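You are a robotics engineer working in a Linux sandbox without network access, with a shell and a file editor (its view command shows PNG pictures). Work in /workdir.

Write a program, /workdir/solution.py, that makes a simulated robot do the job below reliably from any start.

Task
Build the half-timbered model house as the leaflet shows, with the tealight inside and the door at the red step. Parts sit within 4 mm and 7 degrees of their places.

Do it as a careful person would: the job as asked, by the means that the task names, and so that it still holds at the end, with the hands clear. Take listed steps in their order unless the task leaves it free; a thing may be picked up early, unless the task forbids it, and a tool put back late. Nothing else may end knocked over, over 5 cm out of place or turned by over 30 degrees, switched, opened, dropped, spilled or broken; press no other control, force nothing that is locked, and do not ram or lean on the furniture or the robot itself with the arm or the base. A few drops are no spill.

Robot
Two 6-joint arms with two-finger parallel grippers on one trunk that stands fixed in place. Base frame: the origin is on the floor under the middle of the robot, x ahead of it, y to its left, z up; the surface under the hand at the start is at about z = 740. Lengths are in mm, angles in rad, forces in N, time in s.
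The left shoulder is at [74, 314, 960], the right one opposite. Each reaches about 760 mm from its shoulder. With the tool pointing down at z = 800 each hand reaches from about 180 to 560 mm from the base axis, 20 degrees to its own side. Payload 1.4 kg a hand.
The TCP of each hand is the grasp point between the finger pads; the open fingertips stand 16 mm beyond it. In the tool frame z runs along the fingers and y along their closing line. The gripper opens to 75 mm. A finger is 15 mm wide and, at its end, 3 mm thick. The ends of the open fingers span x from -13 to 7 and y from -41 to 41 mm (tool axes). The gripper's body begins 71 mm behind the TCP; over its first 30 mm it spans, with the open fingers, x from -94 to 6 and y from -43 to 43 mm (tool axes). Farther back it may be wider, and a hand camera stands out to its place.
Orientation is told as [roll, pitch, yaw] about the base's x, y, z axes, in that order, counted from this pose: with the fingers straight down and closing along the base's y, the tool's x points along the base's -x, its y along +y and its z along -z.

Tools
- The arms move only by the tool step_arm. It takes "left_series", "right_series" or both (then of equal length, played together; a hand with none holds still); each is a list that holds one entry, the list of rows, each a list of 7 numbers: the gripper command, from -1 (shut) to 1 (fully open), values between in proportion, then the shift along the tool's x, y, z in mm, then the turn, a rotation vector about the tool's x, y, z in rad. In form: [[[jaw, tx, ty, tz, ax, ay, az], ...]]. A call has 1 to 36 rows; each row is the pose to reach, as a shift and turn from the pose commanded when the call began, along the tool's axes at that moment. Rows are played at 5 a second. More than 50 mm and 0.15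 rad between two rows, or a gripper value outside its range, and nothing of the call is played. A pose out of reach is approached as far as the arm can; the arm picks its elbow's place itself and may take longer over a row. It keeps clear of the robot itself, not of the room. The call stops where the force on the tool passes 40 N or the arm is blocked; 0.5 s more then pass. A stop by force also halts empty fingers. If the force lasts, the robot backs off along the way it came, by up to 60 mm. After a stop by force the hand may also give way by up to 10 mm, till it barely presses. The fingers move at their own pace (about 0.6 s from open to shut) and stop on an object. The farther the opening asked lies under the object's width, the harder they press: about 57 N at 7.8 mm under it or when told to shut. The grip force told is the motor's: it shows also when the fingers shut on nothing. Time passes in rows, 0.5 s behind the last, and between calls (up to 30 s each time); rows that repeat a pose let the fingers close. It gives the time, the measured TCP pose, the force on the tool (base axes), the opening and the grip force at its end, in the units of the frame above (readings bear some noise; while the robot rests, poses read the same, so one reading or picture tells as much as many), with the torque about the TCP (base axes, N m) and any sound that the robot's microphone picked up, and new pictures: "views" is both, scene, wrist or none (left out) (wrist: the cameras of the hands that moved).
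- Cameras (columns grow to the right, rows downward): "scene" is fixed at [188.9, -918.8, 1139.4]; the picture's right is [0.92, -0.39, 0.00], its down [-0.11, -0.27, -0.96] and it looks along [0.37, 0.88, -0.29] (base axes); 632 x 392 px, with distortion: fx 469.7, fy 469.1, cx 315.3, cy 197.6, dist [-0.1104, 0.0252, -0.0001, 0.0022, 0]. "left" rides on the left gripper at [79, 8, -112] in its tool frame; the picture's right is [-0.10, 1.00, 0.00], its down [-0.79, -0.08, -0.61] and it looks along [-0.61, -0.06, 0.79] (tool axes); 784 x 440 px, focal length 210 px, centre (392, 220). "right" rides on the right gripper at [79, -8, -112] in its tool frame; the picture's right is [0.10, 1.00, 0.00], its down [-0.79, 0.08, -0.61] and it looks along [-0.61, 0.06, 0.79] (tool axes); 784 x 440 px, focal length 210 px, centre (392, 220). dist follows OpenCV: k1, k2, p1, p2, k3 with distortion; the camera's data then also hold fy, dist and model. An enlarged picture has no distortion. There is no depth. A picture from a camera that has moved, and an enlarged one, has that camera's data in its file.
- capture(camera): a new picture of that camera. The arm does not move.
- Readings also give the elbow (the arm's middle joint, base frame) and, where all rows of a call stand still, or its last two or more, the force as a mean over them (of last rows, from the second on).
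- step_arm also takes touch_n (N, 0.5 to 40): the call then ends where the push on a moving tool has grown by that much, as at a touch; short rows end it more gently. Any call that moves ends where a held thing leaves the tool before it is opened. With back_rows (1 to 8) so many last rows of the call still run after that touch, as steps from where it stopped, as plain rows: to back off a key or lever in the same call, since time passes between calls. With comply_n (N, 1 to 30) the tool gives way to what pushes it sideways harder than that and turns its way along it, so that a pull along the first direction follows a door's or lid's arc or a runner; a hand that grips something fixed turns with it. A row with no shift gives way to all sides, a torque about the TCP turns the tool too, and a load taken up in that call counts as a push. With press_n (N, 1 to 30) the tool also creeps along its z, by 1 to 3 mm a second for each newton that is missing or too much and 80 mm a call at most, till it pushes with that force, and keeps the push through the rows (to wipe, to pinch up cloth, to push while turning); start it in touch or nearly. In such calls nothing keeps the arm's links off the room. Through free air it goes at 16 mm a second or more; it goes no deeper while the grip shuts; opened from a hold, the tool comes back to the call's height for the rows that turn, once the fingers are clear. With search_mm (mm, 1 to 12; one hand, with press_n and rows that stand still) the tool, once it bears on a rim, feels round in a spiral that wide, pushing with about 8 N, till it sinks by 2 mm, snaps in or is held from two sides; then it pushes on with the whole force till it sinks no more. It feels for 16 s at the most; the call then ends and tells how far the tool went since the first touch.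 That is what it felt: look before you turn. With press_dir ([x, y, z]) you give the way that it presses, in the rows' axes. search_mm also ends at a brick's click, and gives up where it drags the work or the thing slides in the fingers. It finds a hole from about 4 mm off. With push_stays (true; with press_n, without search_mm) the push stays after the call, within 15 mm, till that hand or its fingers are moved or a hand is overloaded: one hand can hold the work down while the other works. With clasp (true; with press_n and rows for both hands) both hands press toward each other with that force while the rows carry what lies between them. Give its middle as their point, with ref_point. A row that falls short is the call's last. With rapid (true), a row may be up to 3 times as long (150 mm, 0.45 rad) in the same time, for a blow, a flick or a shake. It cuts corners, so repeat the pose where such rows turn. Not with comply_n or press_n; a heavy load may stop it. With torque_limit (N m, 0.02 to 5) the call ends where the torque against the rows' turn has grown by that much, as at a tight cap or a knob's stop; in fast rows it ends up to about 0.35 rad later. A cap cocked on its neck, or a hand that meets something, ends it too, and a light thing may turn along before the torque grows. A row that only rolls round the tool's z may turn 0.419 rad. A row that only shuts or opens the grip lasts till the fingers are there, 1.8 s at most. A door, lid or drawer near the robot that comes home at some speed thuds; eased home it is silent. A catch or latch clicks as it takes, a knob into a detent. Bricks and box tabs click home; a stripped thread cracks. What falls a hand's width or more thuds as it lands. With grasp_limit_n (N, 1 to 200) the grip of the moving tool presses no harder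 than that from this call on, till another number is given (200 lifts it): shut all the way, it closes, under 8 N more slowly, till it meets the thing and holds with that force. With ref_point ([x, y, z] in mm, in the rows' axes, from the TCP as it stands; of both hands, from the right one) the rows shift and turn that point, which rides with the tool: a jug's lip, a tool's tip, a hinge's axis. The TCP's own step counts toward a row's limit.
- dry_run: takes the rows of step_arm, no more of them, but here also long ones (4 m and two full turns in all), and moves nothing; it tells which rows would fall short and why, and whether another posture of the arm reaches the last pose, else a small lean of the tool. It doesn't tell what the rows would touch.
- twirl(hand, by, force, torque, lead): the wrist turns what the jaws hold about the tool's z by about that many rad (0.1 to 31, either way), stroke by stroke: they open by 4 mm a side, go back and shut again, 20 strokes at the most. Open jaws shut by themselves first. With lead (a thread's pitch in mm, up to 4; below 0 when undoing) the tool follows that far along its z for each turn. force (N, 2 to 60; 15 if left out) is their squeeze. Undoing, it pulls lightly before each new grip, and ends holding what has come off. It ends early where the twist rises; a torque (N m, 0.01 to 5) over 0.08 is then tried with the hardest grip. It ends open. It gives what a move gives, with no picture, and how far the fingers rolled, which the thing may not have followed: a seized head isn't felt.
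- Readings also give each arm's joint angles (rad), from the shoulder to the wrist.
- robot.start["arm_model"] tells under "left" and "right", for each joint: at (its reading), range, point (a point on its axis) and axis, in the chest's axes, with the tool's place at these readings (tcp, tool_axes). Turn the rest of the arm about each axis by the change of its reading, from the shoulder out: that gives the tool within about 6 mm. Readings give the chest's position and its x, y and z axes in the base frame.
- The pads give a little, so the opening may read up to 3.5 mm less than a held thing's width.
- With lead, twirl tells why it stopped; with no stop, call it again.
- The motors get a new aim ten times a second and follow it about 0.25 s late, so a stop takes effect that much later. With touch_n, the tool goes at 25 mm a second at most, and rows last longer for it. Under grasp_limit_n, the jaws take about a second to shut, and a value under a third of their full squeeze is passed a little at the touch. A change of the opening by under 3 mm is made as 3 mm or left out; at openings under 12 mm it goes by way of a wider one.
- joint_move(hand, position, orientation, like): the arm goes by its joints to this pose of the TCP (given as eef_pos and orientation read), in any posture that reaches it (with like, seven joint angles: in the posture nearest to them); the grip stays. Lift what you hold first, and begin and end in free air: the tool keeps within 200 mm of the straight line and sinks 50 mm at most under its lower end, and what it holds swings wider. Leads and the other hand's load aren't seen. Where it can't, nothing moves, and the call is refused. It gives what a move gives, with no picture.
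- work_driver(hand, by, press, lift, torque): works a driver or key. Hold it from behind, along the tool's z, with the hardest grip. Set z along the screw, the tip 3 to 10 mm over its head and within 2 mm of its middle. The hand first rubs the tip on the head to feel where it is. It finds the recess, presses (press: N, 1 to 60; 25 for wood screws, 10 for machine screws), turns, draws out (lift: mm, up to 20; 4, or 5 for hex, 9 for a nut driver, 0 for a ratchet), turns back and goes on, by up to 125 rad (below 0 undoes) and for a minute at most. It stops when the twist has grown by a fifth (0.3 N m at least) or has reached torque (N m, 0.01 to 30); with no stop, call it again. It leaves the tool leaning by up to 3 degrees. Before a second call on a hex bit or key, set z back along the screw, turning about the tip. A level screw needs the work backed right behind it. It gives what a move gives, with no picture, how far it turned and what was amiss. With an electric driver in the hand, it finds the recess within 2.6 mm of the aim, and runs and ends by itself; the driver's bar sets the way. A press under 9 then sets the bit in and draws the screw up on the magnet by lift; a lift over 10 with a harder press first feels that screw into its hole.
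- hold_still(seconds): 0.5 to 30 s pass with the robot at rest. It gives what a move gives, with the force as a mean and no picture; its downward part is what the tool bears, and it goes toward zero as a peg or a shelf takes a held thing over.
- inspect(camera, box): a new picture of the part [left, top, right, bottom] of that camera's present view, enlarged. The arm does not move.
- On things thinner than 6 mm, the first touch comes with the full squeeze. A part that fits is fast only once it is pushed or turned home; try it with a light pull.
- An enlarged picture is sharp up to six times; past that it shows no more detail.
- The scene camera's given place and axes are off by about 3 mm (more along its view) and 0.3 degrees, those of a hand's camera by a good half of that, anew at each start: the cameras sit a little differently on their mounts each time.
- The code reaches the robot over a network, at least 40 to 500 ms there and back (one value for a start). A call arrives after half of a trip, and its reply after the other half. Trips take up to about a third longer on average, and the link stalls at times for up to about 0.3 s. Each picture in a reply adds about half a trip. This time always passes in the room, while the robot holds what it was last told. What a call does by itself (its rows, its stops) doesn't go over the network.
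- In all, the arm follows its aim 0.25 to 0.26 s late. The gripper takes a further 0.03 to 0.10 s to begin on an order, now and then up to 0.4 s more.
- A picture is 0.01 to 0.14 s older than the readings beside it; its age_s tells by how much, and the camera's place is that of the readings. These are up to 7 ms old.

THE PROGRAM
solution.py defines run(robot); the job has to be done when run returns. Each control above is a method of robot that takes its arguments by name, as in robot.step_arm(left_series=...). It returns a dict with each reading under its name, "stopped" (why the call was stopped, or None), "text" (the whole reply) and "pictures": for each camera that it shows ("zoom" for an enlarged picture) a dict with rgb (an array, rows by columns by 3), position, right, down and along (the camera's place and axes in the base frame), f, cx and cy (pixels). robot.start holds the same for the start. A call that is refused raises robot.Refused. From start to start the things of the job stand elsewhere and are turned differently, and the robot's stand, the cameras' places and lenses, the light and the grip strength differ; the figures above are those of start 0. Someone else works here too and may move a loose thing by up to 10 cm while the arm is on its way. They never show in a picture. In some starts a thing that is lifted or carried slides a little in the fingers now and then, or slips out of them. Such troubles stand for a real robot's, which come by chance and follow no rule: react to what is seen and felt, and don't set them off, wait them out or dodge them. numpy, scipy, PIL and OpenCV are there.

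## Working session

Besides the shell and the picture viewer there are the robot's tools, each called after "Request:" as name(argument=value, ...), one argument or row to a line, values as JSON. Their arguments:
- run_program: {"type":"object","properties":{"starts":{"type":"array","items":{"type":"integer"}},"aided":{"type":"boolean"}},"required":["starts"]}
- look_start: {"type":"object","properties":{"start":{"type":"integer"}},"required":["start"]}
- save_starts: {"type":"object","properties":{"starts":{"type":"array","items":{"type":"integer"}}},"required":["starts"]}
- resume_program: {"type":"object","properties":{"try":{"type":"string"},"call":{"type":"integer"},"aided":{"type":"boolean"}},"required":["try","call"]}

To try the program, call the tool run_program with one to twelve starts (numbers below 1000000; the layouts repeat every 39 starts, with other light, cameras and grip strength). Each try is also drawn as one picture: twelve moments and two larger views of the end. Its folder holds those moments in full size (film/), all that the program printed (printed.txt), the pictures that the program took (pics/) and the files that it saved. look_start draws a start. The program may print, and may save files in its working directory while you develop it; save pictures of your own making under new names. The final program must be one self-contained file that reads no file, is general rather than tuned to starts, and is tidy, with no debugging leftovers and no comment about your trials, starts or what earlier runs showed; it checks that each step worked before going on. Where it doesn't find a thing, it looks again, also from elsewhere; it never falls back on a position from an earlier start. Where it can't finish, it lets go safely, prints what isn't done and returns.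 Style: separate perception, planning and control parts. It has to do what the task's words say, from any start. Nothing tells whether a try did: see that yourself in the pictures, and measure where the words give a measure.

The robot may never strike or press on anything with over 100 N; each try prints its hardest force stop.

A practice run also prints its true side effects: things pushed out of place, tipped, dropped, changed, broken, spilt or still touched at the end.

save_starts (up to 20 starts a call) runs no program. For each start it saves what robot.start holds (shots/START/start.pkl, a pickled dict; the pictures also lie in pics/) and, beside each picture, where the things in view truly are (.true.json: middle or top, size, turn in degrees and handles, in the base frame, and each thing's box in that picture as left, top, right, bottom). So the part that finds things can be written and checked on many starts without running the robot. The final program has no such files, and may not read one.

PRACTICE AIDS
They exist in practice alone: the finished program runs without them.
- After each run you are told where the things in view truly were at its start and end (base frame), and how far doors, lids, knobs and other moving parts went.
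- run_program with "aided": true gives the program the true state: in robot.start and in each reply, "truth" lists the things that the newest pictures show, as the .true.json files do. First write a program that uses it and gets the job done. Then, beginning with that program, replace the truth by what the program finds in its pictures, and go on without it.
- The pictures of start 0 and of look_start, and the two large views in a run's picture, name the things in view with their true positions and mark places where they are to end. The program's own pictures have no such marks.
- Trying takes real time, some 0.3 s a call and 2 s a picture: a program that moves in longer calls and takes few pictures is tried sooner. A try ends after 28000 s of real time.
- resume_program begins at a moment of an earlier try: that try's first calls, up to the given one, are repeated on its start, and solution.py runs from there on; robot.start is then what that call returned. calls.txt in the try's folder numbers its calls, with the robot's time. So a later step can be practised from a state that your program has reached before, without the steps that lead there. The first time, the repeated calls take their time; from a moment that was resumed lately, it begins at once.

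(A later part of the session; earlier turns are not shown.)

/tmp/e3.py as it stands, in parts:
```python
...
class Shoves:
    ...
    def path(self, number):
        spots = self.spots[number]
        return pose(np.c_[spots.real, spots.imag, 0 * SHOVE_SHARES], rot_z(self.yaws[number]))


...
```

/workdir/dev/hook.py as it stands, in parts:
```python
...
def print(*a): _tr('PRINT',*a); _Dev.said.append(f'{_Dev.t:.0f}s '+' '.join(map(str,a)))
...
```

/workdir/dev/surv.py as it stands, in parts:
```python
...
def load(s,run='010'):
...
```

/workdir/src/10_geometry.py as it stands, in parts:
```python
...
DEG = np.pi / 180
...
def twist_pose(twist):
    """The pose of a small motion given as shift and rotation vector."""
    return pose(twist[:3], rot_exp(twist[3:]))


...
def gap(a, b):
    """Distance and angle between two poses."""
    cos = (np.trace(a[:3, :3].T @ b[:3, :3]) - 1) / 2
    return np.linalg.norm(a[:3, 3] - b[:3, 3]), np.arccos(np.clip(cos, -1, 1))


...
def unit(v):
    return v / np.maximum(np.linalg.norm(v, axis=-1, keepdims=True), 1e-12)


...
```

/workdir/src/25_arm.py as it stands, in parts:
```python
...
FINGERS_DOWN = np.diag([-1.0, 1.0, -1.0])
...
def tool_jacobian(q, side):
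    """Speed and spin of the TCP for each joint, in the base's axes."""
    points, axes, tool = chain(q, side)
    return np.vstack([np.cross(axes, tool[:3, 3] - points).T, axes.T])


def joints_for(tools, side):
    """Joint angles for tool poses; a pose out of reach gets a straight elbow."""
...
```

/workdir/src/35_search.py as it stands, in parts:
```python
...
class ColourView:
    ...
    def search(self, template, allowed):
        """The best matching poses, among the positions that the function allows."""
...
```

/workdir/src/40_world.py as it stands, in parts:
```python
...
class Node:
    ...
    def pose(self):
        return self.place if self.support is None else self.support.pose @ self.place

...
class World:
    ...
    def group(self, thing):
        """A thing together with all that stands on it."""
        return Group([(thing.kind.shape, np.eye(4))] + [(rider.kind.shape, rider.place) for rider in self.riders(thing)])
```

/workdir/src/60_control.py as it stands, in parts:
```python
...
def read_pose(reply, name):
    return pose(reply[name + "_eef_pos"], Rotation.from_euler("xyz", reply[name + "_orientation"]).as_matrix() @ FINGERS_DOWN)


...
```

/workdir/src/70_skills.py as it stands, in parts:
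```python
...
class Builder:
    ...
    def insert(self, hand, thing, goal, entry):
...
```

```bash
cd /workdir; grep -n -E "SHOVE|push|PRINT|STOPPED" runs/016_start26/trace.txt | cut -c1-150 | sed -n 1,70p
```

```text
21:  34.8 c16  PRINT Setback: the timber frame isn't where it was.
52:  75.1 c35  SHOVE plinth right (507,-27,740 y-92) -> (455,-25,740 y-113) lean 10 
63:  93.7 c43    push [-0.0 -0.0 -3.0] miss [0.2 0.1 0.1] [-0 -0 0] F [-3.0, -1.0, 3.3]
64:  96.2 c44    push [-10.4 -3.0 -3.0] miss [7.3 3.7 -0.6] [1 -3 2] F [4.5, 0.2, 5.5]
65:  98.1 c45    push [-12.4 -3.2 -3.0] miss [19.0 6.9 -0.7] [2 -6 2] F [8.0, 0.8, 5.8]
66: 100.6 c46  STOPPED stopped in row 6 (right hand): the arm was blocked (hand on something outside); the commanded pose is now the measured one
71: 104.6 c50  SHOVED (502,-27,740 y-94) off [47 -2] 20
72: 104.6 c50  SHOVE plinth right (502,-27,740 y-94) -> (434,-27,740 y-111) lean 10 
82: 126.3 c58    push [-0.0 -0.0 -3.0] miss [0.0 -0.4 0.5] [-0 -0 0] F [-4.1, -1.7, 2.6]
83: 128.9 c59    push [-10.5 -2.7 -3.0] miss [9.6 7.1 -0.4] [1 -3 -0] F [4.1, -0.4, 6.2]
84: 131.2 c60  STOPPED stopped in row 5 (right hand): the arm was blocked (hand on something outside); the commanded pose is now the measured one
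89: 135.2 c64  SHOVED (500,-28,740 y-94) off [66 -2] 17
90: 135.2 c64  SHOVE plinth right (500,-28,740 y-94) -> (447,-25,740 y-115) lean 10 
101: 157.7 c72    push [-0.0 -0.0 -3.0] miss [-0.7 -1.1 -1.3] [-0 0 0] F [-1.0, -1.1, 3.1]
102: 160.3 c73    push [-10.5 -2.7 -3.0] miss [8.0 3.9 -1.3] [1 -3 2] F [4.1, -0.3, 5.1]
103: 162.1 c74    push [-12.7 -2.9 -3.0] miss [21.3 7.9 -1.7] [2 -6 2] F [9.7, -0.4, 7.2]
104: 164.6 c75  STOPPED stopped in row 6 (right hand): the arm was blocked (hand on something outside); the commanded pose is now the measured one
109: 168.7 c79  SHOVED (495,-28,740 y-96) off [48 -3] 19
110: 168.7 c79  SHOVE plinth right (495,-28,740 y-96) -> (412,-33,740 y-100) lean 20 
121: 184.7 c86    push [-0.0 -0.0 -3.0] miss [-1.0 -0.8 -0.8] [0 -0 0] F [-2.6, -1.0, 2.1]
122: 187.3 c87    push [-10.7 -1.5 -3.0] miss [7.4 6.2 -1.5] [2 -3 2] F [6.6, -2.2, 8.1]
123: 189.6 c88  STOPPED stopped in row 5 (right hand): the arm was blocked (hand on something outside); the commanded pose is now the measured one
128: 193.6 c92  SHOVED (489,-28,740 y-96) off [77 5] 5
129: 193.6 c92  SHOVE plinth right (489,-28,740 y-96) -> (405,-33,740 y-100) lean 10 
139: 213.5 c99    push [-0.0 -0.0 -3.0] miss [-1.9 -1.8 -2.4] [-0 0 -0] F [-2.8, -2.1, 3.4]
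140: 216.1 c100   push [-10.7 -1.5 -3.0] miss [9.1 5.2 -2.1] [1 -3 -1] F [7.7, -1.5, 5.9]
141: 217.9 c101   push [-13.1 -1.8 -3.0] miss [21.2 8.2 -1.9] [2 -5 -1] F [10.7, -1.6, 5.9]
142: 220.4 c102 STOPPED stopped in row 6 (right hand): the arm was blocked (hand on something outside); the commanded pose is now the measured one
147: 224.5 c106 SHOVED (469,-27,740 y-95) off [64 6] 5
148: 224.5 c106 SHOVE plinth right (469,-27,740 y-95) -> (386,-33,740 y-100) lean 10 
158: 243.1 c113   push [-0.0 -0.0 -3.0] miss [-0.5 0.1 -1.4] [-0 -0 0] F [-2.4, -2.2, 4.0]
159: 245.7 c114   push [-10.7 -1.5 -3.0] miss [6.9 5.3 -1.1] [2 -2 2] F [4.1, -2.4, 4.4]
160: 247.3 c115   push [-12.6 -1.8 -3.0] miss [19.9 8.1 -1.5] [2 -5 1] F [9.4, -1.6, 6.0]
161: 249.8 c116 STOPPED stopped in row 6 (right hand): the arm was blocked (hand on something outside); the commanded pose is now the measured one
166: 253.9 c120 SHOVED (462,-25,740 y-95) off [76 7] 5
167: 253.9 c120 SHOVE plinth right (462,-25,740 y-95) -> (422,-29,740 y-98) lean 10 
177: 272.3 c127   push [-0.0 -0.0 -3.0] miss [-1.2 -0.2 -2.1] [-0 0 -0] F [0.2, 0.7, 5.0]
178: 274.9 c128   push [-10.7 -1.5 -3.0] miss [2.1 5.7 -2.1] [1 -1 -0] F [5.5, -1.0, 6.5]
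179: 276.6 c129   push [-11.4 -1.7 -3.0] miss [8.2 7.1 -2.0] [1 -3 -0] F [9.1, 1.0, 7.0]
180: 278.4 c130   push [-13.7 -2.0 -3.0] miss [13.3 9.0 -2.2] [2 -4 -1] F [8.9, -3.2, 5.9]
181: 280.7 c131 STOPPED stopped in row 5 (right hand): the arm was blocked (hand on something outside); the commanded pose is now the measured one
186: 284.7 c135 SHOVED (457,-25,740 y-95) off [35 4] 3
187: 284.7 c135 SHOVE plinth right (457,-25,740 y-95) -> (405,-21,740 y-116) lean 0 
198: 305.2 c143   push [-0.0 -0.0 -3.0] miss [0.6 -1.9 -1.2] [-0 -0 -0] F [1.6, -0.6, 1.4]
199: 307.8 c144   push [-10.5 -2.5 -3.0] miss [8.0 2.3 -1.1] [1 -3 2] F [3.9, -1.1, 6.7]
200: 309.6 c145   push [-12.6 -2.6 -3.0] miss [20.7 5.5 -1.6] [2 -6 2] F [7.6, -0.8, 7.4]
201: 312.1 c146 STOPPED stopped in row 6 (right hand): the arm was blocked (hand on something outside); the commanded pose is now the measured one
206: 316.1 c150 SHOVED (456,-24,740 y-95) off [51 -3] 21
207: 316.1 c150 SHOVE plinth right (456,-24,740 y-95) -> (404,-20,740 y-117) lean 0 
218: 331.1 c157   push [-0.0 -0.0 -3.0] miss [-1.8 -1.4 -1.6] [-0 0 0] F [0.8, 0.4, 2.6]
219: 333.7 c158   push [-10.5 -2.4 -3.0] miss [8.4 2.8 -1.6] [1 -3 2] F [2.6, -0.1, 7.7]
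220: 336.0 c159 STOPPED stopped in row 5 (right hand): the arm was blocked (hand on something outside); the commanded pose is now the measured one
225: 340.0 c163 SHOVED (456,-25,740 y-95) off [52 -5] 21
226: 340.0 c163 SHOVE plinth right (456,-25,740 y-95) -> (372,-30,740 y-100) lean 10 
237: 356.0 c170   push [-0.0 -0.0 -3.0] miss [-0.0 0.0 -1.9] [0 0 0] F [-1.8, -1.1, 3.0]
238: 358.6 c171   push [-10.7 -1.5 -3.0] miss [7.6 4.7 -1.8] [2 -2 1] F [5.2, -2.5, 5.9]
239: 360.4 c172   push [-12.7 -1.8 -3.0] miss [20.7 7.5 -1.7] [2 -6 1] F [11.5, -1.2, 5.2]
240: 363.0 c173 STOPPED stopped in row 6 (right hand): the arm was blocked (hand on something outside); the commanded pose is now the measured one
245: 367.0 c177 SHOVED (446,-23,740 y-96) off [74 7] 5
246: 367.0 c177 SHOVE plinth right (446,-23,740 y-96) -> (362,-29,740 y-100) lean 10 
257: 385.0 c185   push [-0.0 -0.0 -3.0] miss [0.1 -0.5 -1.9] [-0 -0 -0] F [-0.4, -1.1, 3.1]
258: 387.6 c186   push [-10.7 -1.5 -3.0] miss [6.4 4.0 -1.8] [2 -2 2] F [3.9, -3.2, 5.0]
259: 389.2 c187   push [-12.4 -1.7 -3.0] miss [19.8 7.1 -1.5] [2 -5 1] F [12.1, -0.8, 5.7]
260: 391.7 c188 STOPPED stopped in row 6 (right hand): the arm was blocked (hand on something outside); the commanded pose is now the measured one
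265: 395.7 c192 SHOVED (437,-22,740 y-96) off [75 6] 4
266: 395.7 c192 SHOVE plinth right (437,-22,740 y-96) -> (400,-28,740 y-91) lean 10 
277: 411.7 c199   push [-0.0 -0.0 -3.0] miss [1.0 -0.5 -1.8] [0 -0 -0] F [4.2, 2.5, 3.4]
278: 414.3 c200   push [-10.8 -0.2 -3.0] miss [0.1 4.5 -1.5] [2 -1 2] F [2.0, -6.0, 6.2]
279: 415.9 c201   push [-10.8 0.2 -3.0] miss [6.5 5.3 -1.1] [2 -2 2] F [9.0, -4.5, 6.6]
280: 417.6 c202   push [-12.4 0.0 -3.0] miss [12.2 5.9 -1.7] [2 -3 1] F [7.7, -5.3, 8.6]
```

```bash
cd /workdir; cat dev/new.py dev/calls.py dev/snap.py dev/multi.py; cat > /tmp/pushes.py <<'E'
import sys,pickle,glob
sys.path.insert(0,'dev')
from new import *
for run in sys.argv[1:]:
    calls=pickle.load(open(f'runs/{run}/calls.pkl','rb'))
    cmd={}
    for c in calls:
        if c['name']=='joint_move':
            h=c['args']['hand']; cmd[h]=pose(c['args']['position'],Rotation.from_euler('xyz',c['args']['orientation']).as_matrix()@FINGERS_DOWN)
        if c['name']!='step_arm': continue
        h='left' if 'left_series' in c['args'] else 'right'
        rows=c['args'][h+'_series'][0]; r=c['reply']
        if h not in cmd: continue
        tools=[cmd[h]@twist_pose(np.array(x[1:])) for x in rows]
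        now=read_pose(r,h)
        if r['stopped']:
            import re
            k=int(re.search(r'row (\d+)',r['stopped']).group(1))
            print(run,c['n'],'STOP',k,'/',len(rows),[ '%.0f,%.0f'%(gap(t,now)[0],gap(t,now)[1]/DEG) for t in tools],r[h+'_force'],r['stopped'][25:70])
            cmd[h]=now
        else:
            cmd[h]=tools[-1]
            if gap(tools[-1],now)[0]>30: print(run,c['n'],'ok  ',len(rows),'%.0f,%.0f'%(gap(tools[-1],now)[0],gap(tools[-1],now)[1]/DEG),r[h+'_force'])
E
python3 /tmp/pushes.py 016_start26 016_start28 016_start32 > /tmp/o.txt; grep -c . /tmp/o.txt; grep STOP /tmp/o.txt | cut -c1-190 | sed -n '1,6p;13,30p'; grep ok /tmp/o.txt | sort -k5 -n -r | head -12
```

```text
import os; os.environ['OPENBLAS_NUM_THREADS']='1'
import sys,pickle,glob,time,json
import numpy as np; np.set_printoptions(suppress=True,linewidth=180,precision=2)
for f in sorted(glob.glob('/workdir/src/*.py')): exec(compile(open(f).read(),f,'exec'))
def show(pic,sc=1):
    im=cv2.resize(pic.rgb[...,::-1],None,fx=sc,fy=sc,interpolation=cv2.INTER_CUBIC); return (255*(im/255.)**0.7).astype(np.uint8)
def draw(im,e,sc=1):
    if e is None: return im
    for p,k in zip(e.pixels,getattr(e,'match',np.ones(len(e.pixels)))):
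        cv2.circle(im,tuple(int(v) for v in np.rint(((p+.5)*sc-.5)*8)),5,(0,255,0) if k>.5 else (255,0,255),-1,cv2.LINE_AA,3)
    return im
def tile(ims,cols,out='v/m.png',sc=1):
    h=max(i.shape[0] for i in ims); w=max(i.shape[1] for i in ims)
    M=np.zeros((-(-len(ims)//cols)*h,cols*w,3),np.uint8)
    for k,i in enumerate(ims): M[k//cols*h:k//cols*h+i.shape[0],k%cols*w:k%cols*w+i.shape[1]]=i
    cv2.imwrite('/workdir/'+out,M if sc==1 else cv2.resize(M,None,fx=sc,fy=sc,interpolation=cv2.INTER_AREA))
cv2.setNumThreads(1)
import sys,pickle,numpy as np
np.set_printoptions(suppress=True,linewidth=200)
C=pickle.load(open(f'/workdir/runs/{sys.argv[1]}/calls.pkl','rb')); a,b=map(int,sys.argv[2:4])
f=lambda v,d=0:'['+' '.join(f'{x:.{d}f}' for x in v)+']'
for c in C:
    if a<=c['n']<=b and 'side' in c:
        r=c['reply']; n=c['side']; print(c['n'],n[0],len(c['args'].get(n+'_series',[[]])[0]),f(r[n+'_eef_pos'],1),'F',f(r[n+'_force'],1),'w',r[n+'_width'],'q',f(c['read'],2),'cmd-read',f((c['command']-c['read'])*1e3),'sag',f(c['sag'],1),'P' if 'press' in c else '')
exec(open('/workdir/dev/plan.py').read().split("def lean")[0])
def snap(run,n):
    W,name,d,truth=U(open(f'/workdir/runs/{run}/snap/{n:04d}.pkl','rb')).load()
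    d['rgb']=cv2.imdecode(d['rgb'],1); h=[h for h in W.hands if h.name==name][0]
    return W,h,View(Picture(d),h),truth
def wire(im,v,W,things=None,col=(0,255,255),sc=1):
    S=Sight(W); cam=v.hand.camera
    for t in things or W.things:
        e=Edges(v.picture,Group([(t.kind.shape,np.eye(4))]),inverse(cam.pose)@t.pose,S.bodies(cam,[t])+[(TABLE_TOP,inverse(cam.pose))],900)
        for p in e.pixels: cv2.circle(im,tuple(int(a) for a in np.rint(((p+.5)*sc-.5)*8)),4,col,-1,cv2.LINE_AA,3)
    return im
if __name__=='__main__':
    ims=[]; run=sys.argv[1]
    for a in sys.argv[2:]:
        raw=a.endswith('r'); n=int(a.rstrip('r')); W,h,v,tr=snap(run,n); im=show(v.picture)
        if not raw: wire(im,v,W)
        cv2.putText(im,f'{n}',(5,20),0,.7,(255,255,255),2); ims.append(im)
    tile(ims,2)
exec(open('/workdir/dev/snap.py').read().split("if __name__")[0])
ims=[]
for a in sys.argv[1:]:
    run,a=a.split(':'); run=run.replace('/','_start')
    for x in a.split(','):
        raw=x.endswith('r'); n=int(x.rstrip('r')); W,h,v,tr=snap(run,n); im=show(v.picture)
        if not raw: wire(im,v,W)
        cv2.putText(im,f'{run[-2:]}:{n}',(5,20),0,.7,(255,255,255),2); ims.append(im)
tile(ims,2)
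173
016_start26 46 STOP 6 / 6 ['111,24', '111,24', '126,26', '125,25', '140,28', '136,27'] [0.7, 0.7, 0.0] and): the arm was blocked (hand on something 
016_start26 60 STOP 5 / 5 ['98,21', '95,20', '110,22', '107,21', '111,22'] [0.1, -0.6, 0.2] and): the arm was blocked (hand on something 
016_start26 75 STOP 6 / 6 ['116,25', '116,25', '131,27', '132,27', '147,29', '143,28'] [2.2, 0.2, 0.9] and): the arm was blocked (hand on something 
016_start26 88 STOP 5 / 5 ['97,20', '93,19', '108,21', '104,20', '109,21'] [0.2, 0.6, 0.7] and): the arm was blocked (hand on something 
016_start26 102 STOP 6 / 6 ['109,23', '107,23', '124,25', '122,25', '139,26', '134,26'] [-0.3, -0.3, 0.2] and): the arm was blocked (hand on something 
016_start26 116 STOP 6 / 6 ['114,24', '113,24', '129,26', '129,26', '144,28', '140,27'] [0.2, 0.9, 0.6] and): the arm was blocked (hand on something 
016_start26 231 STOP 3 / 8 ['11,1', '5,3', '9,0', '4,3', '8,0', '3,2', '7,1', '4,1'] [0.1, 0.7, -0.5] and): the force on the tool passed its limit 
016_start28 37 STOP 6 / 6 ['102,21', '99,21', '115,23', '113,22', '128,24', '124,23'] [1.4, -0.4, -0.1] nd): the arm was blocked (hand on something o
016_start28 54 STOP 5 / 5 ['108,21', '105,21', '119,22', '116,22', '120,23'] [1.3, -0.9, 0.0] nd): the arm was blocked (hand on something o
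016_start28 67 STOP 6 / 6 ['105,23', '105,23', '119,25', '120,24', '134,26', '131,26'] [0.0, -0.6, 0.2] nd): the arm was blocked (hand on something o
016_start28 80 STOP 6 / 6 ['94,20', '94,20', '108,22', '109,22', '123,24', '119,23'] [0.3, -0.6, 0.2] nd): the arm was blocked (hand on something o
016_start28 146 STOP 4 / 4 ['138,31', '138,30', '144,32', '142,31'] [1.1, -0.6, 0.2] nd): the arm was blocked (hand on something o
016_start28 160 STOP 5 / 5 ['104,24', '108,23', '116,25', '119,24', '120,25'] [-0.4, -0.5, -0.2] nd): the arm was blocked (hand on something o
016_start28 174 STOP 5 / 5 ['103,23', '105,23', '114,25', '116,24', '118,25'] [0.0, 0.6, 0.5] nd): the arm was blocked (hand on something o
016_start28 188 STOP 5 / 5 ['106,23', '108,23', '117,25', '120,25', '121,25'] [0.3, -0.4, 0.1] nd): the arm was blocked (hand on something o
016_start28 203 STOP 6 / 6 ['125,28', '127,27', '135,30', '137,29', '145,31', '144,30'] [0.5, -1.5, -0.4] nd): the arm was blocked (hand on something o
016_start28 218 STOP 5 / 5 ['103,24', '106,22', '114,25', '117,24', '118,25'] [-1.0, 0.0, -0.9] nd): the arm was blocked (hand on something o
016_start28 233 STOP 6 / 6 ['124,28', '126,27', '134,29', '137,29', '145,31', '143,30'] [0.8, -0.6, 0.6] nd): the arm was blocked (hand on something o
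016_start28 247 STOP 4 / 4 ['109,25', '115,24', '123,26', '123,25'] [0.0, -0.5, -0.5] nd): the arm was blocked (hand on something o
016_start32 41 STOP 5 / 5 ['91,19', '85,17', '102,19', '97,18', '102,19'] [-0.3, -0.4, 0.1] and): the arm was blocked (hand on something 
016_start32 55 STOP 6 / 6 ['107,22', '103,21', '120,23', '117,23', '133,25', '128,24'] [0.8, -0.1, 0.4] and): the arm was blocked (hand on something 
016_start32 85 STOP 6 / 6 ['112,25', '114,24', '128,27', '130,26', '143,29', '140,28'] [1.1, 1.5, -0.2] and): the arm was blocked (hand on something 
016_start32 97 STOP 5 / 5 ['91,21', '90,19', '103,22', '103,21', '106,22'] [-0.2, 0.6, 0.2] and): the arm was blocked (hand on something 
016_start32 111 STOP 6 / 6 ['101,22', '101,21', '114,24', '115,23', '127,25', '125,24'] [0.4, 1.5, 0.1] and): the arm was blocked (hand on something 
016_start28 145 ok   6 118,26 [12.0, -8.0, 12.7]
016_start32 196 ok   6 116,23 [10.2, 7.4, 7.6]
016_start28 95 ok   4 111,22 [13.3, 2.7, 10.5]
016_start26 203 ok   5 109,20 [11.8, -4.2, 7.8]
016_start28 96 ok   4 108,22 [12.7, 3.8, 13.0]
016_start32 228 ok   6 107,22 [8.4, 6.1, 8.7]
016_start28 94 ok   5 106,21 [11.2, 3.7, 12.0]
016_start28 130 ok   4 106,22 [-0.2, -12.8, 8.5]
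016_start28 129 ok   5 105,21 [-1.3, -11.1, 8.4]
016_start28 232 ok   5 104,22 [9.6, -5.2, 9.3]
016_start28 53 ok   5 102,19 [11.9, 3.6, 7.7]
016_start28 202 ok   5 101,21 [6.3, -8.0, 8.9]
```

```bash
cd /workdir; cat > /tmp/pushes.py <<'E'
import sys,pickle,glob,re
sys.path.insert(0,'dev')
from new import *
S=[];O=[]
for run in sorted(glob.glob('runs/016*')):
    calls=pickle.load(open(f'{run}/calls.pkl','rb'))
    cmd={};prev={}
    for c in calls:
        if c['name']=='joint_move':
            h=c['args']['hand']; cmd[h]=pose(c['args']['position'],Rotation.from_euler('xyz',c['args']['orientation']).as_matrix()@FINGERS_DOWN)
        if c['name']!='step_arm': continue
        h='left' if 'left_series' in c['args'] else 'right'; sd=1 if h=='right' else -1
        rows=c['args'][h+'_series'][0]; r=c['reply']
        tools=[cmd[h]@twist_pose(np.array(x[1:])) for x in rows]
        now=read_pose(r,h); mv=gap(prev.get(h,now),now)[0]; prev[h]=now
        if r['stopped']:
            k=int(re.search(r'row (\d+)',r['stopped']).group(1))
            if 'blocked' in r['stopped']: S.append((run[-2:],c['n'],gap(tools[k-1],now)[0],gap(tools[k-1],now)[1]/DEG,mv,joints_for(tools[k-1],sd)-joints_for(now,sd),k,len(rows)))
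            cmd[h]=now
        else:
            cmd[h]=tools[-1]
            if gap(tools[-1],now)[0]>80: O.append((run[-2:],c['n'],gap(tools[-1],now)[0],gap(tools[-1],now)[1]/DEG,mv,joints_for(tools[-1],sd)-joints_for(now,sd),0,len(rows)))
for n,L in (('STOP',sorted(S,key=lambda x:abs(x[5]).max())[:18]),('ok',sorted(O,key=lambda x:-abs(x[5]).max())[:14])):
    for x in L: print(n,x[0],x[1],'%.0f mm %.0f deg moved %.0f'%x[2:5],(x[5]*1000).round(),x[6:])
print(len(S),len(O))
E
python3 /tmp/pushes.py
```

```text
STOP 31 21 115 mm 21 deg moved 14 [  60.   43.   64.  205. -184.   32.] (4, 4)
STOP 28 54 120 mm 23 deg moved 11 [  68.   64.   57.  197. -224.   38.] (5, 5)
STOP 28 80 119 mm 23 deg moved 14 [  39.   66.   75.  231. -144.   37.] (6, 6)
STOP 33 54 114 mm 22 deg moved 12 [  43.   71.   48.  234. -136.   44.] (5, 5)
STOP 32 138 96 mm 20 deg moved 9 [-18.  57.  47. 234.  83. -45.] (5, 5)
STOP 26 159 100 mm 21 deg moved 8 [ 26.  71.  41. 242. -13. -46.] (5, 5)
STOP 28 37 124 mm 23 deg moved 11 [  61.   44.   65.  242. -192.   32.] (6, 6)
STOP 32 41 102 mm 19 deg moved 9 [  9.  40.  49. 246. -21.  29.] (5, 5)
STOP 10 22 123 mm 24 deg moved 10 [  57.   70.   61.  248. -164.   44.] (5, 5)
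STOP 26 88 109 mm 21 deg moved 6 [ 44.  52.  44. 248. -61. -42.] (5, 5)
STOP 26 204 132 mm 25 deg moved 12 [  76.   77.   60.  252. -158.  -45.] (5, 5)
STOP 32 152 125 mm 24 deg moved 15 [  70.   60.   67.  261. -124.  -47.] (6, 6)
STOP 26 131 126 mm 24 deg moved 9 [  51.   71.   52.  265. -167.   46.] (5, 5)
STOP 26 60 111 mm 22 deg moved 12 [ 24.  59.  50. 266. -87.  36.] (5, 5)
STOP 28 188 121 mm 25 deg moved 12 [  26.   66.   80.  266. -130.   70.] (5, 5)
STOP 32 97 106 mm 22 deg moved 9 [-10.  53.  54. 267.  32. -10.] (5, 5)
STOP 28 174 118 mm 25 deg moved 10 [  24.   71.   69.  268. -128.   64.] (5, 5)
STOP 26 102 134 mm 26 deg moved 12 [  53.   68.   69.  276. -179.   42.] (6, 6)
ok 32 196 116 mm 23 deg moved 7 [-28.  60.  87. 258.  47.  19.] (0, 6)
ok 28 145 118 mm 26 deg moved 4 [  25.   88.   89.  248. -121.   58.] (0, 6)
ok 32 228 107 mm 22 deg moved 1 [-17.  72.  72. 240.  43. -15.] (0, 6)
ok 28 202 101 mm 21 deg moved 3 [ -1.  67.  66. 227. -45.  57.] (0, 5)
ok 28 96 108 mm 22 deg moved 20 [  54.   71.   79.  159. -224.   25.] (0, 4)
ok 28 232 104 mm 22 deg moved 3 [  23.   64.   68.  223. -113.   60.] (0, 5)
ok 28 130 106 mm 22 deg moved 16 [-54.  64.  71. 221.  87.  45.] (0, 4)
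ok 28 246 100 mm 20 deg moved 28 [-49.  51.  69. 217.  85.  38.] (0, 6)
ok 28 129 105 mm 21 deg moved 17 [-56.  70.  62. 217. 109.  40.] (0, 5)
ok 28 95 111 mm 22 deg moved 14 [  51.   69.   82.  172. -213.   26.] (0, 4)
ok 32 54 91 mm 17 deg moved 5 [  9.  47.  41. 213. -26.  26.] (0, 5)
ok 26 74 96 mm 19 deg moved 1 [ 18.  48.  60. 212.   3. -39.] (0, 5)
ok 10 68 102 mm 21 deg moved 24 [  56.   64.   67.  211. -100.  -38.] (0, 6)
ok 26 45 91 mm 18 deg moved 2 [ 16.  55.  44. 210.   9. -37.] (0, 5)
42 75
```

```bash
cd /workdir; cat > /tmp/stiff.py <<'E'
import sys,pickle,glob,re
sys.path.insert(0,'dev')
from new import *
import matplotlib; matplotlib.use('Agg'); import matplotlib.pyplot as plt
X=[];Y=[]
for run in sorted(glob.glob('runs/016*')):
    calls=pickle.load(open(f'{run}/calls.pkl','rb'))
    for c in calls:
        if 'command' not in c or c['name']!='step_arm': continue
        h=c['side']; sd=1 if h=='right' else -1; r=c['reply']
        tau=tool_jacobian(c['read'],sd).T@np.r_[r[h+'_force'],np.array(r[h+'_moment'])*1000]/1000
        X.append(c['command']-c['read']);Y.append(-tau)
X=np.array(X);Y=np.array(Y)
f,a=plt.subplots(2,3,figsize=(13,7))
for j in range(6): a.flat[j].plot(X[:,j],Y[:,j],'.',ms=2); a.flat[j].grid(); k=abs(X[:,j])>0.02; print(j,np.polyfit(X[k,j],Y[k,j],1))
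plt.tight_layout(); plt.savefig('v/m.png',dpi=75)
E
python3 /tmp/stiff.py
```

```text
Traceback (most recent call last):
  File "/tmp/stiff.py", line 4, in <module>
    import matplotlib; matplotlib.use('Agg'); import matplotlib.pyplot as plt
    ^^^^^^^^^^^^^^^^^
ModuleNotFoundError: No module named 'matplotlib'
```

```bash
cd /workdir; sed -i '/matplotlib/d;/^f,a=/,$d' /tmp/stiff.py; cat >> /tmp/stiff.py <<'E'
for j in range(6):
    edges=[-.3,-.2,-.15,-.1,-.06,-.04,-.02,.02,.04,.06,.1,.15,.2,.3]
    print('J',j+1,' '.join(f'{X[k,j].mean()*1000:.0f}:{Y[k,j].mean():.2f}({Y[k,j].mean()/X[k,j].mean():.0f})' for a,b in zip(edges,edges[1:]) if (k:=(X[:,j]>a)&(X[:,j]<=b)).sum()>2 and a*b>0))
E
python3 /tmp/stiff.py
```

```text
J 1 -51:-3.89(77) -25:-1.83(72) 29:2.14(75) 50:3.82(76) 66:4.69(71)
J 2 -28:-0.07(2) 28:2.45(87) 50:4.18(84) 68:5.28(78)
J 3 -75:-0.00(0) -49:-0.96(20) -28:-0.71(25) 30:1.99(66) 49:3.41(70) 67:4.63(69)
J 4 -161:-1.85(12) -120:-1.41(12) -80:-1.12(14) -49:-0.95(19) -27:-0.17(6) 30:0.48(16) 49:0.60(12) 76:0.96(13) 123:1.20(10) 173:1.83(11) 217:2.38(11)
J 5 -211:-2.00(9) -167:-1.65(10) -127:-1.33(10) -84:-0.90(11) -51:-0.49(10) -29:-0.20(7) 28:0.23(8) 49:0.44(9) 81:0.86(11) 116:1.20(10)
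J 6 -27:-0.30(11) 28:0.23(8) 48:0.41(9)
```

```bash
cd /workdir; cat > /tmp/pushes.py <<'E'
import sys,pickle,glob,re
sys.path.insert(0,'dev')
from new import *
L=[]
for run in sorted(glob.glob('runs/016*')):
    calls=pickle.load(open(f'{run}/calls.pkl','rb'))
    cmd={};prev={};t=0
    for c in calls:
        t0,t=t,c['reply'].get('time_s',t)
        if c['name']=='joint_move':
            h=c['args']['hand']; cmd[h]=pose(c['args']['position'],Rotation.from_euler('xyz',c['args']['orientation']).as_matrix()@FINGERS_DOWN)
        if c['name']!='step_arm': continue
        h='left' if 'left_series' in c['args'] else 'right'; sd=1 if h=='right' else -1
        rows=c['args'][h+'_series'][0]; r=c['reply']
        tools=[cmd[h]@twist_pose(np.array(x[1:])) for x in rows]
        now=read_pose(r,h); was=prev.get(h,now); prev[h]=now
        way=unit((tools[-1]-was)[:3,3])
        g=gap(tools[-1],was)
        if g[0]>85 and len(rows)<9 and 'side' in c and 'press' in c or r['stopped']:
            L.append((g[0],'%s %s %d  cmd-was %.0f mm %.0f deg | cmd-now %.0f %.0f | cmdmove %.0f moved %.0f | rows %d dt %.1f'%('STOP' if r['stopped'] else 'ok  ',run[-2:],c['n'],g[0],g[1]/DEG,gap(tools[-1],now)[0],gap(tools[-1],now)[1]/DEG,gap(tools[-1],cmd[h])[0],(now-was)[:3,3]@way,len(rows),t-t0)))
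        cmd[h]=now if r['stopped'] else tools[-1]
for x in sorted(L)[::3]: print(x[1])
E
python3 /tmp/pushes.py; python3 - <<'E'
import pickle
C=pickle.load(open('/workdir/runs/016_start26/calls.pkl','rb'))
print(C[45]['reply']['text'][:700])
E
```

```text
STOP 26 231  cmd-was 6 mm 0 deg | cmd-now 4 1 | cmdmove 6 moved 4 | rows 8 dt 2.2
ok   28 173  cmd-was 85 mm 16 deg | cmd-now 85 18 | cmdmove 16 moved 1 | rows 5 dt 1.6
ok   28 52  cmd-was 86 mm 14 deg | cmd-now 84 15 | cmdmove 15 moved 1 | rows 4 dt 1.5
ok   32 195  cmd-was 86 mm 14 deg | cmd-now 85 17 | cmdmove 25 moved 1 | rows 4 dt 1.6
STOP 32 138  cmd-was 87 mm 15 deg | cmd-now 96 20 | cmdmove 26 moved -9 | rows 5 dt 2.3
ok   32 181  cmd-was 88 mm 14 deg | cmd-now 86 17 | cmdmove 25 moved 1 | rows 5 dt 1.8
ok   32 167  cmd-was 88 mm 15 deg | cmd-now 87 18 | cmdmove 27 moved 1 | rows 5 dt 1.9
ok   26 145  cmd-was 90 mm 15 deg | cmd-now 89 18 | cmdmove 26 moved 1 | rows 5 dt 1.8
STOP 26 159  cmd-was 91 mm 16 deg | cmd-now 100 21 | cmdmove 26 moved -8 | rows 5 dt 2.3
ok   26 218  cmd-was 92 mm 16 deg | cmd-now 73 15 | cmdmove 24 moved 20 | rows 4 dt 1.6
ok   26 45  cmd-was 93 mm 15 deg | cmd-now 91 18 | cmdmove 25 moved 2 | rows 5 dt 1.9
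ok   33 53  cmd-was 94 mm 15 deg | cmd-now 88 17 | cmdmove 26 moved 7 | rows 5 dt 1.6
ok   32 110  cmd-was 94 mm 15 deg | cmd-now 90 18 | cmdmove 26 moved 5 | rows 5 dt 1.8
ok   32 151  cmd-was 95 mm 15 deg | cmd-now 92 17 | cmdmove 24 moved 3 | rows 4 dt 1.6
ok   26 187  cmd-was 96 mm 15 deg | cmd-now 96 18 | cmdmove 24 moved 0 | rows 4 dt 1.6
ok   26 115  cmd-was 97 mm 15 deg | cmd-now 96 18 | cmdmove 25 moved 1 | rows 4 dt 1.6
ok   32 84  cmd-was 97 mm 16 deg | cmd-now 95 18 | cmdmove 28 moved 2 | rows 5 dt 1.8
ok   33 67  cmd-was 98 mm 15 deg | cmd-now 90 16 | cmdmove 24 moved 9 | rows 4 dt 1.3
ok   32 70  cmd-was 99 mm 15 deg | cmd-now 91 16 | cmdmove 12 moved 8 | rows 4 dt 1.6
STOP 26 60  cmd-was 100 mm 16 deg | cmd-now 111 22 | cmdmove 28 moved -12 | rows 5 dt 2.3
STOP 26 88  cmd-was 104 mm 16 deg | cmd-now 109 21 | cmdmove 26 moved -4 | rows 5 dt 2.3
ok   33 69  cmd-was 106 mm 17 deg | cmd-now 93 17 | cmdmove 15 moved 13 | rows 4 dt 1.3
ok   28 232  cmd-was 107 mm 21 deg | cmd-now 104 22 | cmdmove 23 moved 3 | rows 5 dt 1.7
ok   32 228  cmd-was 109 mm 21 deg | cmd-now 107 22 | cmdmove 25 moved 1 | rows 6 dt 2.0
ok   10 21  cmd-was 110 mm 18 deg | cmd-now 102 19 | cmdmove 20 moved 8 | rows 4 dt 1.6
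ok   32 72  cmd-was 111 mm 18 deg | cmd-now 97 17 | cmdmove 18 moved 14 | rows 4 dt 1.6
ok   32 69  cmd-was 114 mm 17 deg | cmd-now 90 16 | cmdmove 27 moved 25 | rows 5 dt 1.8
ok   28 130  cmd-was 118 mm 23 deg | cmd-now 106 22 | cmdmove 14 moved 12 | rows 4 dt 1.5
ok   33 68  cmd-was 118 mm 19 deg | cmd-now 94 17 | cmdmove 30 moved 25 | rows 5 dt 1.6
STOP 33 54  cmd-was 120 mm 20 deg | cmd-now 114 22 | cmdmove 35 moved 7 | rows 5 dt 2.0
STOP 28 247  cmd-was 122 mm 22 deg | cmd-now 123 25 | cmdmove 23 moved -0 | rows 4 dt 1.9
ok   t9 20  cmd-was 123 mm 21 deg | cmd-now 108 21 | cmdmove 35 moved 16 | rows 6 dt 1.7
STOP 32 182  cmd-was 125 mm 22 deg | cmd-now 133 27 | cmdmove 39 moved -8 | rows 6 dt 2.5
STOP 28 54  cmd-was 125 mm 22 deg | cmd-now 120 23 | cmdmove 24 moved 6 | rows 5 dt 2.1
ok   28 96  cmd-was 127 mm 23 deg | cmd-now 108 22 | cmdmove 19 moved 19 | rows 4 dt 1.4
STOP 32 168  cmd-was 128 mm 23 deg | cmd-now 135 28 | cmdmove 41 moved -7 | rows 6 dt 2.5
STOP 26 146  cmd-was 129 mm 23 deg | cmd-now 136 28 | cmdmove 41 moved -7 | rows 6 dt 2.5
STOP 26 46  cmd-was 129 mm 22 deg | cmd-now 136 27 | cmdmove 40 moved -7 | rows 6 dt 2.5
STOP 28 80  cmd-was 131 mm 23 deg | cmd-now 119 23 | cmdmove 39 moved 12 | rows 6 dt 2.3
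STOP 26 204  cmd-was 133 mm 23 deg | cmd-now 132 25 | cmdmove 25 moved 2 | rows 5 dt 2.2
STOP 26 116  cmd-was 136 mm 23 deg | cmd-now 140 27 | cmdmove 41 moved -4 | rows 6 dt 2.5
STOP t9 21  cmd-was 138 mm 24 deg | cmd-now 137 28 | cmdmove 31 moved 3 | rows 5 dt 2.1
time_s: 100.6
left_eef_pos: [319.4, 334.4, 914.0]
left_orientation: [-0.653, -0.394, -0.101]
left_force: [0.8, 1.1, 0.1]
left_moment: [-0.02, 0.03, 0.01]
left_width: 74.9
left_grasp_force: 0.0
left_joint angles: [-0.483, 0.178, 0.0, 2.012, 1.061, 0.831, -0.763]
left_elbow: [119.0, 331.1, 1220.0]
right_eef_pos: [568.6, -102.1, 773.3]
right_orientation: [0.384, -0.04, -1.184]
right_force: [0.7, 0.7, 0.0]
right_moment: [0.03, -0.07, -0.04]
right_width: 0.0
right_grasp_force: 42.5
right_joint angles: [0.291, 0.946, 0.0, 1.344, 0.464, 1.571, 1.466]
right_elbow: [284.0, -233.1, 1114.1]
right joints allow a turn about the tool's z of: [0.524, -3.665]
chest position: [-0.0, 0.0, 960.0]
chest axes: [
```

```bash
cd /workdir; grep -n -B14 -A6 "force on the tool" runs/016_start26/trace.txt | cut -c1-160; python3 dev/calls.py 016_start26 226 233
```

```text
307- 463.6 c225   view left zoom 1.7
308- 463.6 c225     fit plinth q0.63 n604 [14.8 5.9 2.3][0.1 -0.1 3.8] 
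309- 463.6 c225     fit plinth q0.63 n604 [14.8 5.9 2.3][0.1 -0.1 3.8] wide
310- 463.6 c225 SHOVED (359,-48,740 y-79) off [12 -10] 3
311- 463.6 c225 SHOVE plinth right (359,-48,740 y-79) -> (355,34,740 y-72) lean 0 
312- 475.4 c226   travel left 2 [338 324 1006] w 74.9
313- 479.2 c227   travel right 2 [372 -148 799] w 0.0
314- 479.2 c228   view right zoom 1.6
315- 479.2 c228     fit plinth q0.81 n954 [-1.4 1.6 1.0][-0.2 -0.1 0.3] 
316- 479.2 c228     fit plinth q0.81 n954 [-1.4 1.6 1.0][-0.2 -0.1 0.3] wide
317- 481.9 c229   glide miss [-1.7 -1.1 -0.4] w 0.0
318- 481.9 c230   view right zoom 1.5
319- 481.9 c230     fit plinth q0.80 n917 [0.4 -0.2 0.8][-0.1 -0.1 -0.1] 
320- 481.9 c230     fit plinth q0.80 n917 [0.4 -0.2 0.8][-0.1 -0.1 -0.1] wide
321: 484.1 c231 STOPPED stopped in row 3 (right hand): the force on the tool passed its limit at 40 N (the readings are from after the stop); the commanded pose
322- 486.7 c233   glide miss [-0.3 -0.3 -1.3] w 0.0
323: 486.7 c233 PRINT Setback: the right arm stopped: stopped in row 3 (right hand): the force on the tool passed its limit at 40 N (the readings are from after
324- 486.7 c233 COST timber frame (318,-218,740 y2) inf
325- 486.7 c233 SHOVE timber frame right (318,-218,740 y2) -> (333,-287,740 y22) lean 0 
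326- 498.5 c234   travel right 2 [280 -242 789] w 0.0
327- 498.5 c235   view right zoom 2.0
328- 498.5 c235     fit timber frame q0.78 n629 [0.5 -1.3 0.8][0.3 -0.2 0.1] 
329- 498.5 c235     fit timber frame q0.78 n629 [0.5 -1.3 0.8][0.3 -0.2 0.1] wide
226 l 18 [345.4 326.9 1009.3] F [0.7 0.1 0.3] w 74.9 q [-0.39 -0.02 1.80 1.17 0.88 -0.67] cmd-read [4 -33 6 -20 -2 34] sag [0.3 0.2 0.1] 
227 r 15 [379.3 -143.9 796.0] F [-0.4 -0.6 0.0] w 0.0 q [0.34 0.53 1.92 0.67 1.60 1.43] cmd-read [1 2 -3 -6 1 5] sag [-0.1 -0.0 -0.3] 
229 r 5 [382.6 -142.2 771.9] F [1.0 -0.1 -0.9] w 0.0 q [0.35 0.60 1.92 0.60 1.60 1.42] cmd-read [2 1 -1 -3 3 5] sag [-0.1 -0.0 -0.3] 
233 r 4 [384.3 -141.5 795.3] F [-1.3 1.2 -0.5] w 0.0 q [0.35 0.54 1.90 0.67 1.60 1.43] cmd-read [0 -2 0 4 1 3] sag [-0.1 -0.0 -0.3] 
```

```bash
cd /workdir; grep -E "TAKE|SET|SHOVE|DIP|PRINT|SEARCH|FOUND|SURVEY|DONE|SOUND" runs/016_start33/trace.txt | cut -c1-260 | head -40; ls runs/016_start33 runs/016_start33/film
```

```text
  10.9 c10  SURVEY plinth(494,12,740 y-97) panel (460,247,740 y-89) post r(430,445,740 y21) timber(465,-248,740 y-88) roof h(590,-240,745 y-92) roof h(757,309,745 y26) gable(274,-133,740 y-44) gable(447,-426,740 y-95) ridge (279,47,746 y-116) chimne(586,-421,7
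  10.9 c10  TAKE gable right (274,-133,740 y-44) cost 0.1 lean 0 slack 0 grip [0.0 0.0 50.0] cpu 17
  40.1 c18  SET gable (283,-466,740 y170) cost 0.1 lean 0 REST
  54.7 c26  DONE gable [-0.7 -0.2 0.0][0.0 0.0 0.0]
  54.7 c26  TAKE ridge beam left (279,47,746 y-116) cost 0.1 lean 0 slack 0 grip [0.0 0.0 12.0] cpu 23
  74.9 c34  SET ridge beam (254,492,746 y104) cost 0.1 lean 0 REST
  74.9 c34    ROUTE DIP 41
  93.4 c42  DONE ridge beam [-0.9 -0.8 0.0][0.0 0.0 -0.1]
  93.4 c42  SHOVE plinth left (493,15,740 y-96) -> (432,-1,740 y-78) lean 10 
 123.7 c58  SHOVED (473,9,740 y-88) off [40 10] -10
 123.7 c58  SHOVE plinth left (473,9,740 y-88) -> (398,-16,740 y-77) lean 10 
 151.3 c74  SHOVED (418,-29,740 y-74) off [20 -13] 3
 151.3 c74  SHOVE plinth right (418,-29,740 y-74) -> (413,0,740 y-66) lean 0 
 181.1 c90  SHOVED (413,-5,740 y-69) off [0 -5] -3
 181.1 c90  SHOVE plinth left (413,-5,740 y-69) -> (348,-26,740 y-52) lean 0 
 211.5 c106 SHOVED (359,-33,740 y-54) off [11 -7] -2
 211.5 c106 SHOVE plinth right (359,-33,740 y-54) -> (402,-3,740 y-33) lean 0 
 241.3 c122 PRINT Setback: the plinth isn't where it was.
 241.3 c122 SEARCH plinth (412,4,740 y-28)
 241.3 c124 FOUND plinth (383,-16,740 y-42) up [-0.0 0.0 1.0]
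 241.3 c124 SHOVE plinth right (383,-16,740 y-42) -> (338,28,740 y-24) lean 0 
 267.6 c139 PRINT Setback: the plinth isn't where it was.
 267.6 c139 SEARCH plinth (327,37,740 y-20)
 267.6 c141 FOUND plinth (361,14,740 y-32) up [-0.0 0.0 1.0]
 267.6 c141 SHOVE plinth left (361,14,740 y-32) -> (384,-4,740 y-23) lean 0 
 297.1 c157 SHOVED (377,1,740 y-27) off [-6 6] -3
 297.1 c157 SHOVE plinth right (377,1,740 y-27) -> (323,32,740 y-9) lean 10 
 327.1 c173 PRINT Setback: the plinth isn't where it was.
 327.1 c173 SEARCH plinth (312,37,740 y-5)
 327.1 c175 FOUND plinth (359,20,740 y-19) up [0.0 0.0 1.0]
 327.1 c175 SHOVE roof half left (748,318,745 y27) -> (679,275,745 y37) lean 30 top
 367.0 c191 SHOVED (706,296,745 y36) off [27 22] -1
 367.0 c191 SHOVE roof half left (706,296,745 y36) -> (649,309,745 y60) lean 40 top
 401.8 c208 SHOVED (634,324,745 y36) off [-15 15] -24
runs/016_start33:
calls.pkl
calls.txt
film
film.png
pics
printed.txt
snap
solution.py
state
trace.txt
world.pkl

runs/016_start33/film:
00_0s.png
01_35s.png
02_63s.png
03_81s.png
04_102s.png
05_130s.png
06_159s.png
07_199s.png
08_235s.png
09_276s.png
10_346s.png
11_402s.png
```

```bash
cd /workdir; tail -5 runs/016_start26/printed.txt | cut -c1-400; sed -n '229,233p' runs/016_start26/calls.txt | cut -c1-300; python3 - <<'E'
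import pickle,numpy as np
C=pickle.load(open('/workdir/runs/016_start26/calls.pkl','rb'))
print(C[230]['reply']['text'][:200]); print({k:v for k,v in C[230]['reply'].items() if k!='text' and 'left' not in k}); print(np.round(C[230]['args']['right_series'][0],3))
E
python3 dev/multi.py 016/26:230 016/33:41r,42r,27 2>&1 | tail -1; ls runs/016_start33/snap | head -20
```

```text
built 0 t 519 pics 55 cpu 100 35s timber frame isn't where it was. | 487s right arm stopped: stopped in row 3 (right hand): the force on the tool passed its limit at 40 N (the readings are from after the stop); the commanded pose is now the measured one.
229 481.9 s step_arm
230 482.2 s inspect
231 484.1 s step_arm
232 485.1 s joint_move
233 486.7 s step_arm
time_s: 484.1
left_eef_pos: [345.4, 326.7, 1009.2]
left_orientation: [-0.461, -0.56, -0.211]
left_force: [-0.7, -0.6, -0.5]
left_moment: [0.01, 0.01, 0.01]
left_width: 74.9
left_grasp_force: 0.1
left_
{'stopped': 'stopped in row 3 (right hand): the force on the tool passed its limit at 40 N (the readings are from after the stop); the commanded pose is now the measured one', 'time_s': 484.1, 'right_eef_pos': [380.6, -144.0, 767.8], 'right_orientation': [-0.01, -0.04, -1.084], 'right_force': [0.1, 0.7, -0.5], 'right_moment': [0.0, 0.02, 0.0], 'right_width': 0.0, 'right_grasp_force': 0.2, 'right_joint angles': [0.349, 0.614, 0.0, 1.916, 0.616, 1.611, 1.433], 'right_elbow': [222.1, -241.1, 1176.0], "right joints allow a turn about the tool's z of": [0.524, -3.665], 'chest position': [-0.0, 0.0, 960.0], 'chest axes': [[1.0, 0.0, 0.0], [0.0, 1.0, 0.0], [0.0, 0.0, 1.0]], 'stops so far': '13, the hardest at 40 N', 'stopped in row 3 (right hand)': 'the force on the tool passed its limit at 40 N (the readings are from after the stop); the commanded pose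 is now the measured one', 'truth': [{'name': 'house plinth', 'centre': [368.0, -46.0, 754.0], 'size': [210.0, 150.0, 28.0], 'yaw': -79.0, 'tilt': 0, 'foot_top_z': [740.0, 768.0]}, {'name': 'electric tealight', 'centre': [675.0, 188.0, 756.0], 'size': [38.0, 38.0, 33.0], 'yaw': -21.0, 'tilt': 0, 'foot_top_z': [740.0, 773.0]}, {'name': 'corner post', 'centre': [367.0, 390.0, 803.0], 'size': [20.0, 20.0, 114.0], 'yaw': 2.0, 'tilt': 0, 'foot_top_z': [746.0, 860.0]}, {'name': 'corner post', 'centre': [419.0, 392.0, 803.0], 'size': [20.0, 20.0, 114.0], 'yaw': -88.0, 'tilt': 0, 'foot_top_z': [746.0, 860.0]}, {'name': 'corner post', 'centre': [471.0, 393.0, 803.0], 'size': [20.0, 20.0, 114.0], 'yaw': 2.0, 'tilt': 0, 'foot_top_z': [746.0, 860.0]}, {'name': 'corner post', 'centre': [369.0, 338.0, 803.0], 'size': [20.0, 20.0, 114.0], 'yaw': -88.0, 'tilt': 0, 'foot_top_z': [746.0, 860.0]}, {'name': 'wall post', 'centre': [421.0, 340.0, 797.0], 'size': [20.0, 20.0, 102.0], 'yaw': 2.0, 'tilt': 0, 'foot_top_z': [746.0, 848.0]}, {'name': 'wall post', 'centre': [473.0, 341.0, 797.0], 'size': [20.0, 20.0, 102.0], 'yaw': -88.0, 'tilt': 0, 'foot_top_z': [746.0, 848.0]}, {'name': 'door panel', 'centre': [489.0, 254.0, 783.0], 'size': [62.0, 6.0, 77.0], 'yaw': -90.0, 'tilt': 0, 'foot_top_z': [744.0, 821.0]}, {'name': 'window panel', 'centre': [489.0, 146.0, 783.0], 'size': [62.0, 6.0, 77.0], 'yaw': -90.0, 'tilt': 0, 'foot_top_z': [744.0, 821.0]}, {'name': 'plaster panel', 'centre': [535.0, 254.0, 783.0], 'size': [62.0, 6.0, 77.0], 'yaw': -90.0, 'tilt': 0, 'foot_top_z': [744.0, 821.0]}, {'name': 'plaster panel', 'centre': [535.0, 146.0, 783.0], 'size': [62.0, 6.0, 77.0], 'yaw': -90.0, 'tilt': 0, 'foot_top_z': [744.0, 821.0]}, {'name': 'brick panel', 'centre': [581.0, 254.0, 783.0], 'size': [77.0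, 6.0, 77.0], 'yaw': -90.0, 'tilt': 0, 'foot_top_z': [744.0, 821.0]}, {'name': 'brick panel', 'centre': [581.0, 146.0, 783.0], 'size': [77.0, 6.0, 77.0], 'yaw': -90.0, 'tilt': 0, 'foot_top_z': [744.0, 821.0]}, {'name': 'timber frame', 'centre': [327.0, -218.0, 747.0], 'size': [170.0, 110.0, 15.0], 'yaw': -178.0, 'tilt': 0, 'foot_top_z': [740.0, 755.0]}, {'name': 'house gable', 'centre': [543.0, -348.0, 777.0], 'size': [20.0, 160.0, 74.0], 'yaw': -174.0, 'tilt': 0, 'foot_top_z': [740.0, 814.0]}]}
[[-1.0000e+00  1.0920e+00  5.6200e-01  1.3257e+01  2.7000e-02 -1.9000e-02
   5.0000e-03]
 [-1.0000e+00 -1.2790e+00 -1.2940e+00 -7.9100e-01 -2.4000e-02  1.5000e-02
  -2.0000e-03]
 [-1.0000e+00  8.6200e-01  4.1700e-01  1.1908e+01  2.2000e-02 -1.6000e-02
   4.0000e-03]
 [-1.0000e+00 -1.0580e+00 -1.0850e+00  5.3500e-01 -1.9000e-02  1.2000e-02
  -1.0000e-03]
 [-1.0000e+00  6.3200e-01  2.6500e-01  1.0561e+01  1.8000e-02 -1.2000e-02
   4.0000e-03]
 [-1.0000e+00 -8.3600e-01 -8.8400e-01  1.8630e+00 -1.4000e-02  9.0000e-03
  -1.0000e-03]
 [-1.0000e+00  4.0400e-01  1.0700e-01  9.2160e+00  1.3000e-02 -9.0000e-03
   3.0000e-03]
 [-1.0000e+00 -1.6400e-01 -3.1800e-01  5.8640e+00  1.0000e-03 -1.0000e-03
   2.0000e-03]]
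FileNotFoundError: [Errno 2] No such file or directory: '/workdir/runs/016_start33/snap/0041.pkl'
0003.pkl
0006.pkl
0008.pkl
0010.pkl
0013.pkl
0015.pkl
0021.pkl
0029.pkl
0031.pkl
0037.pkl
0046.pkl
0048.pkl
0058.pkl
0060.pkl
0062.pkl
0074.pkl
0077.pkl
0079.pkl
0090.pkl
0093.pkl
```

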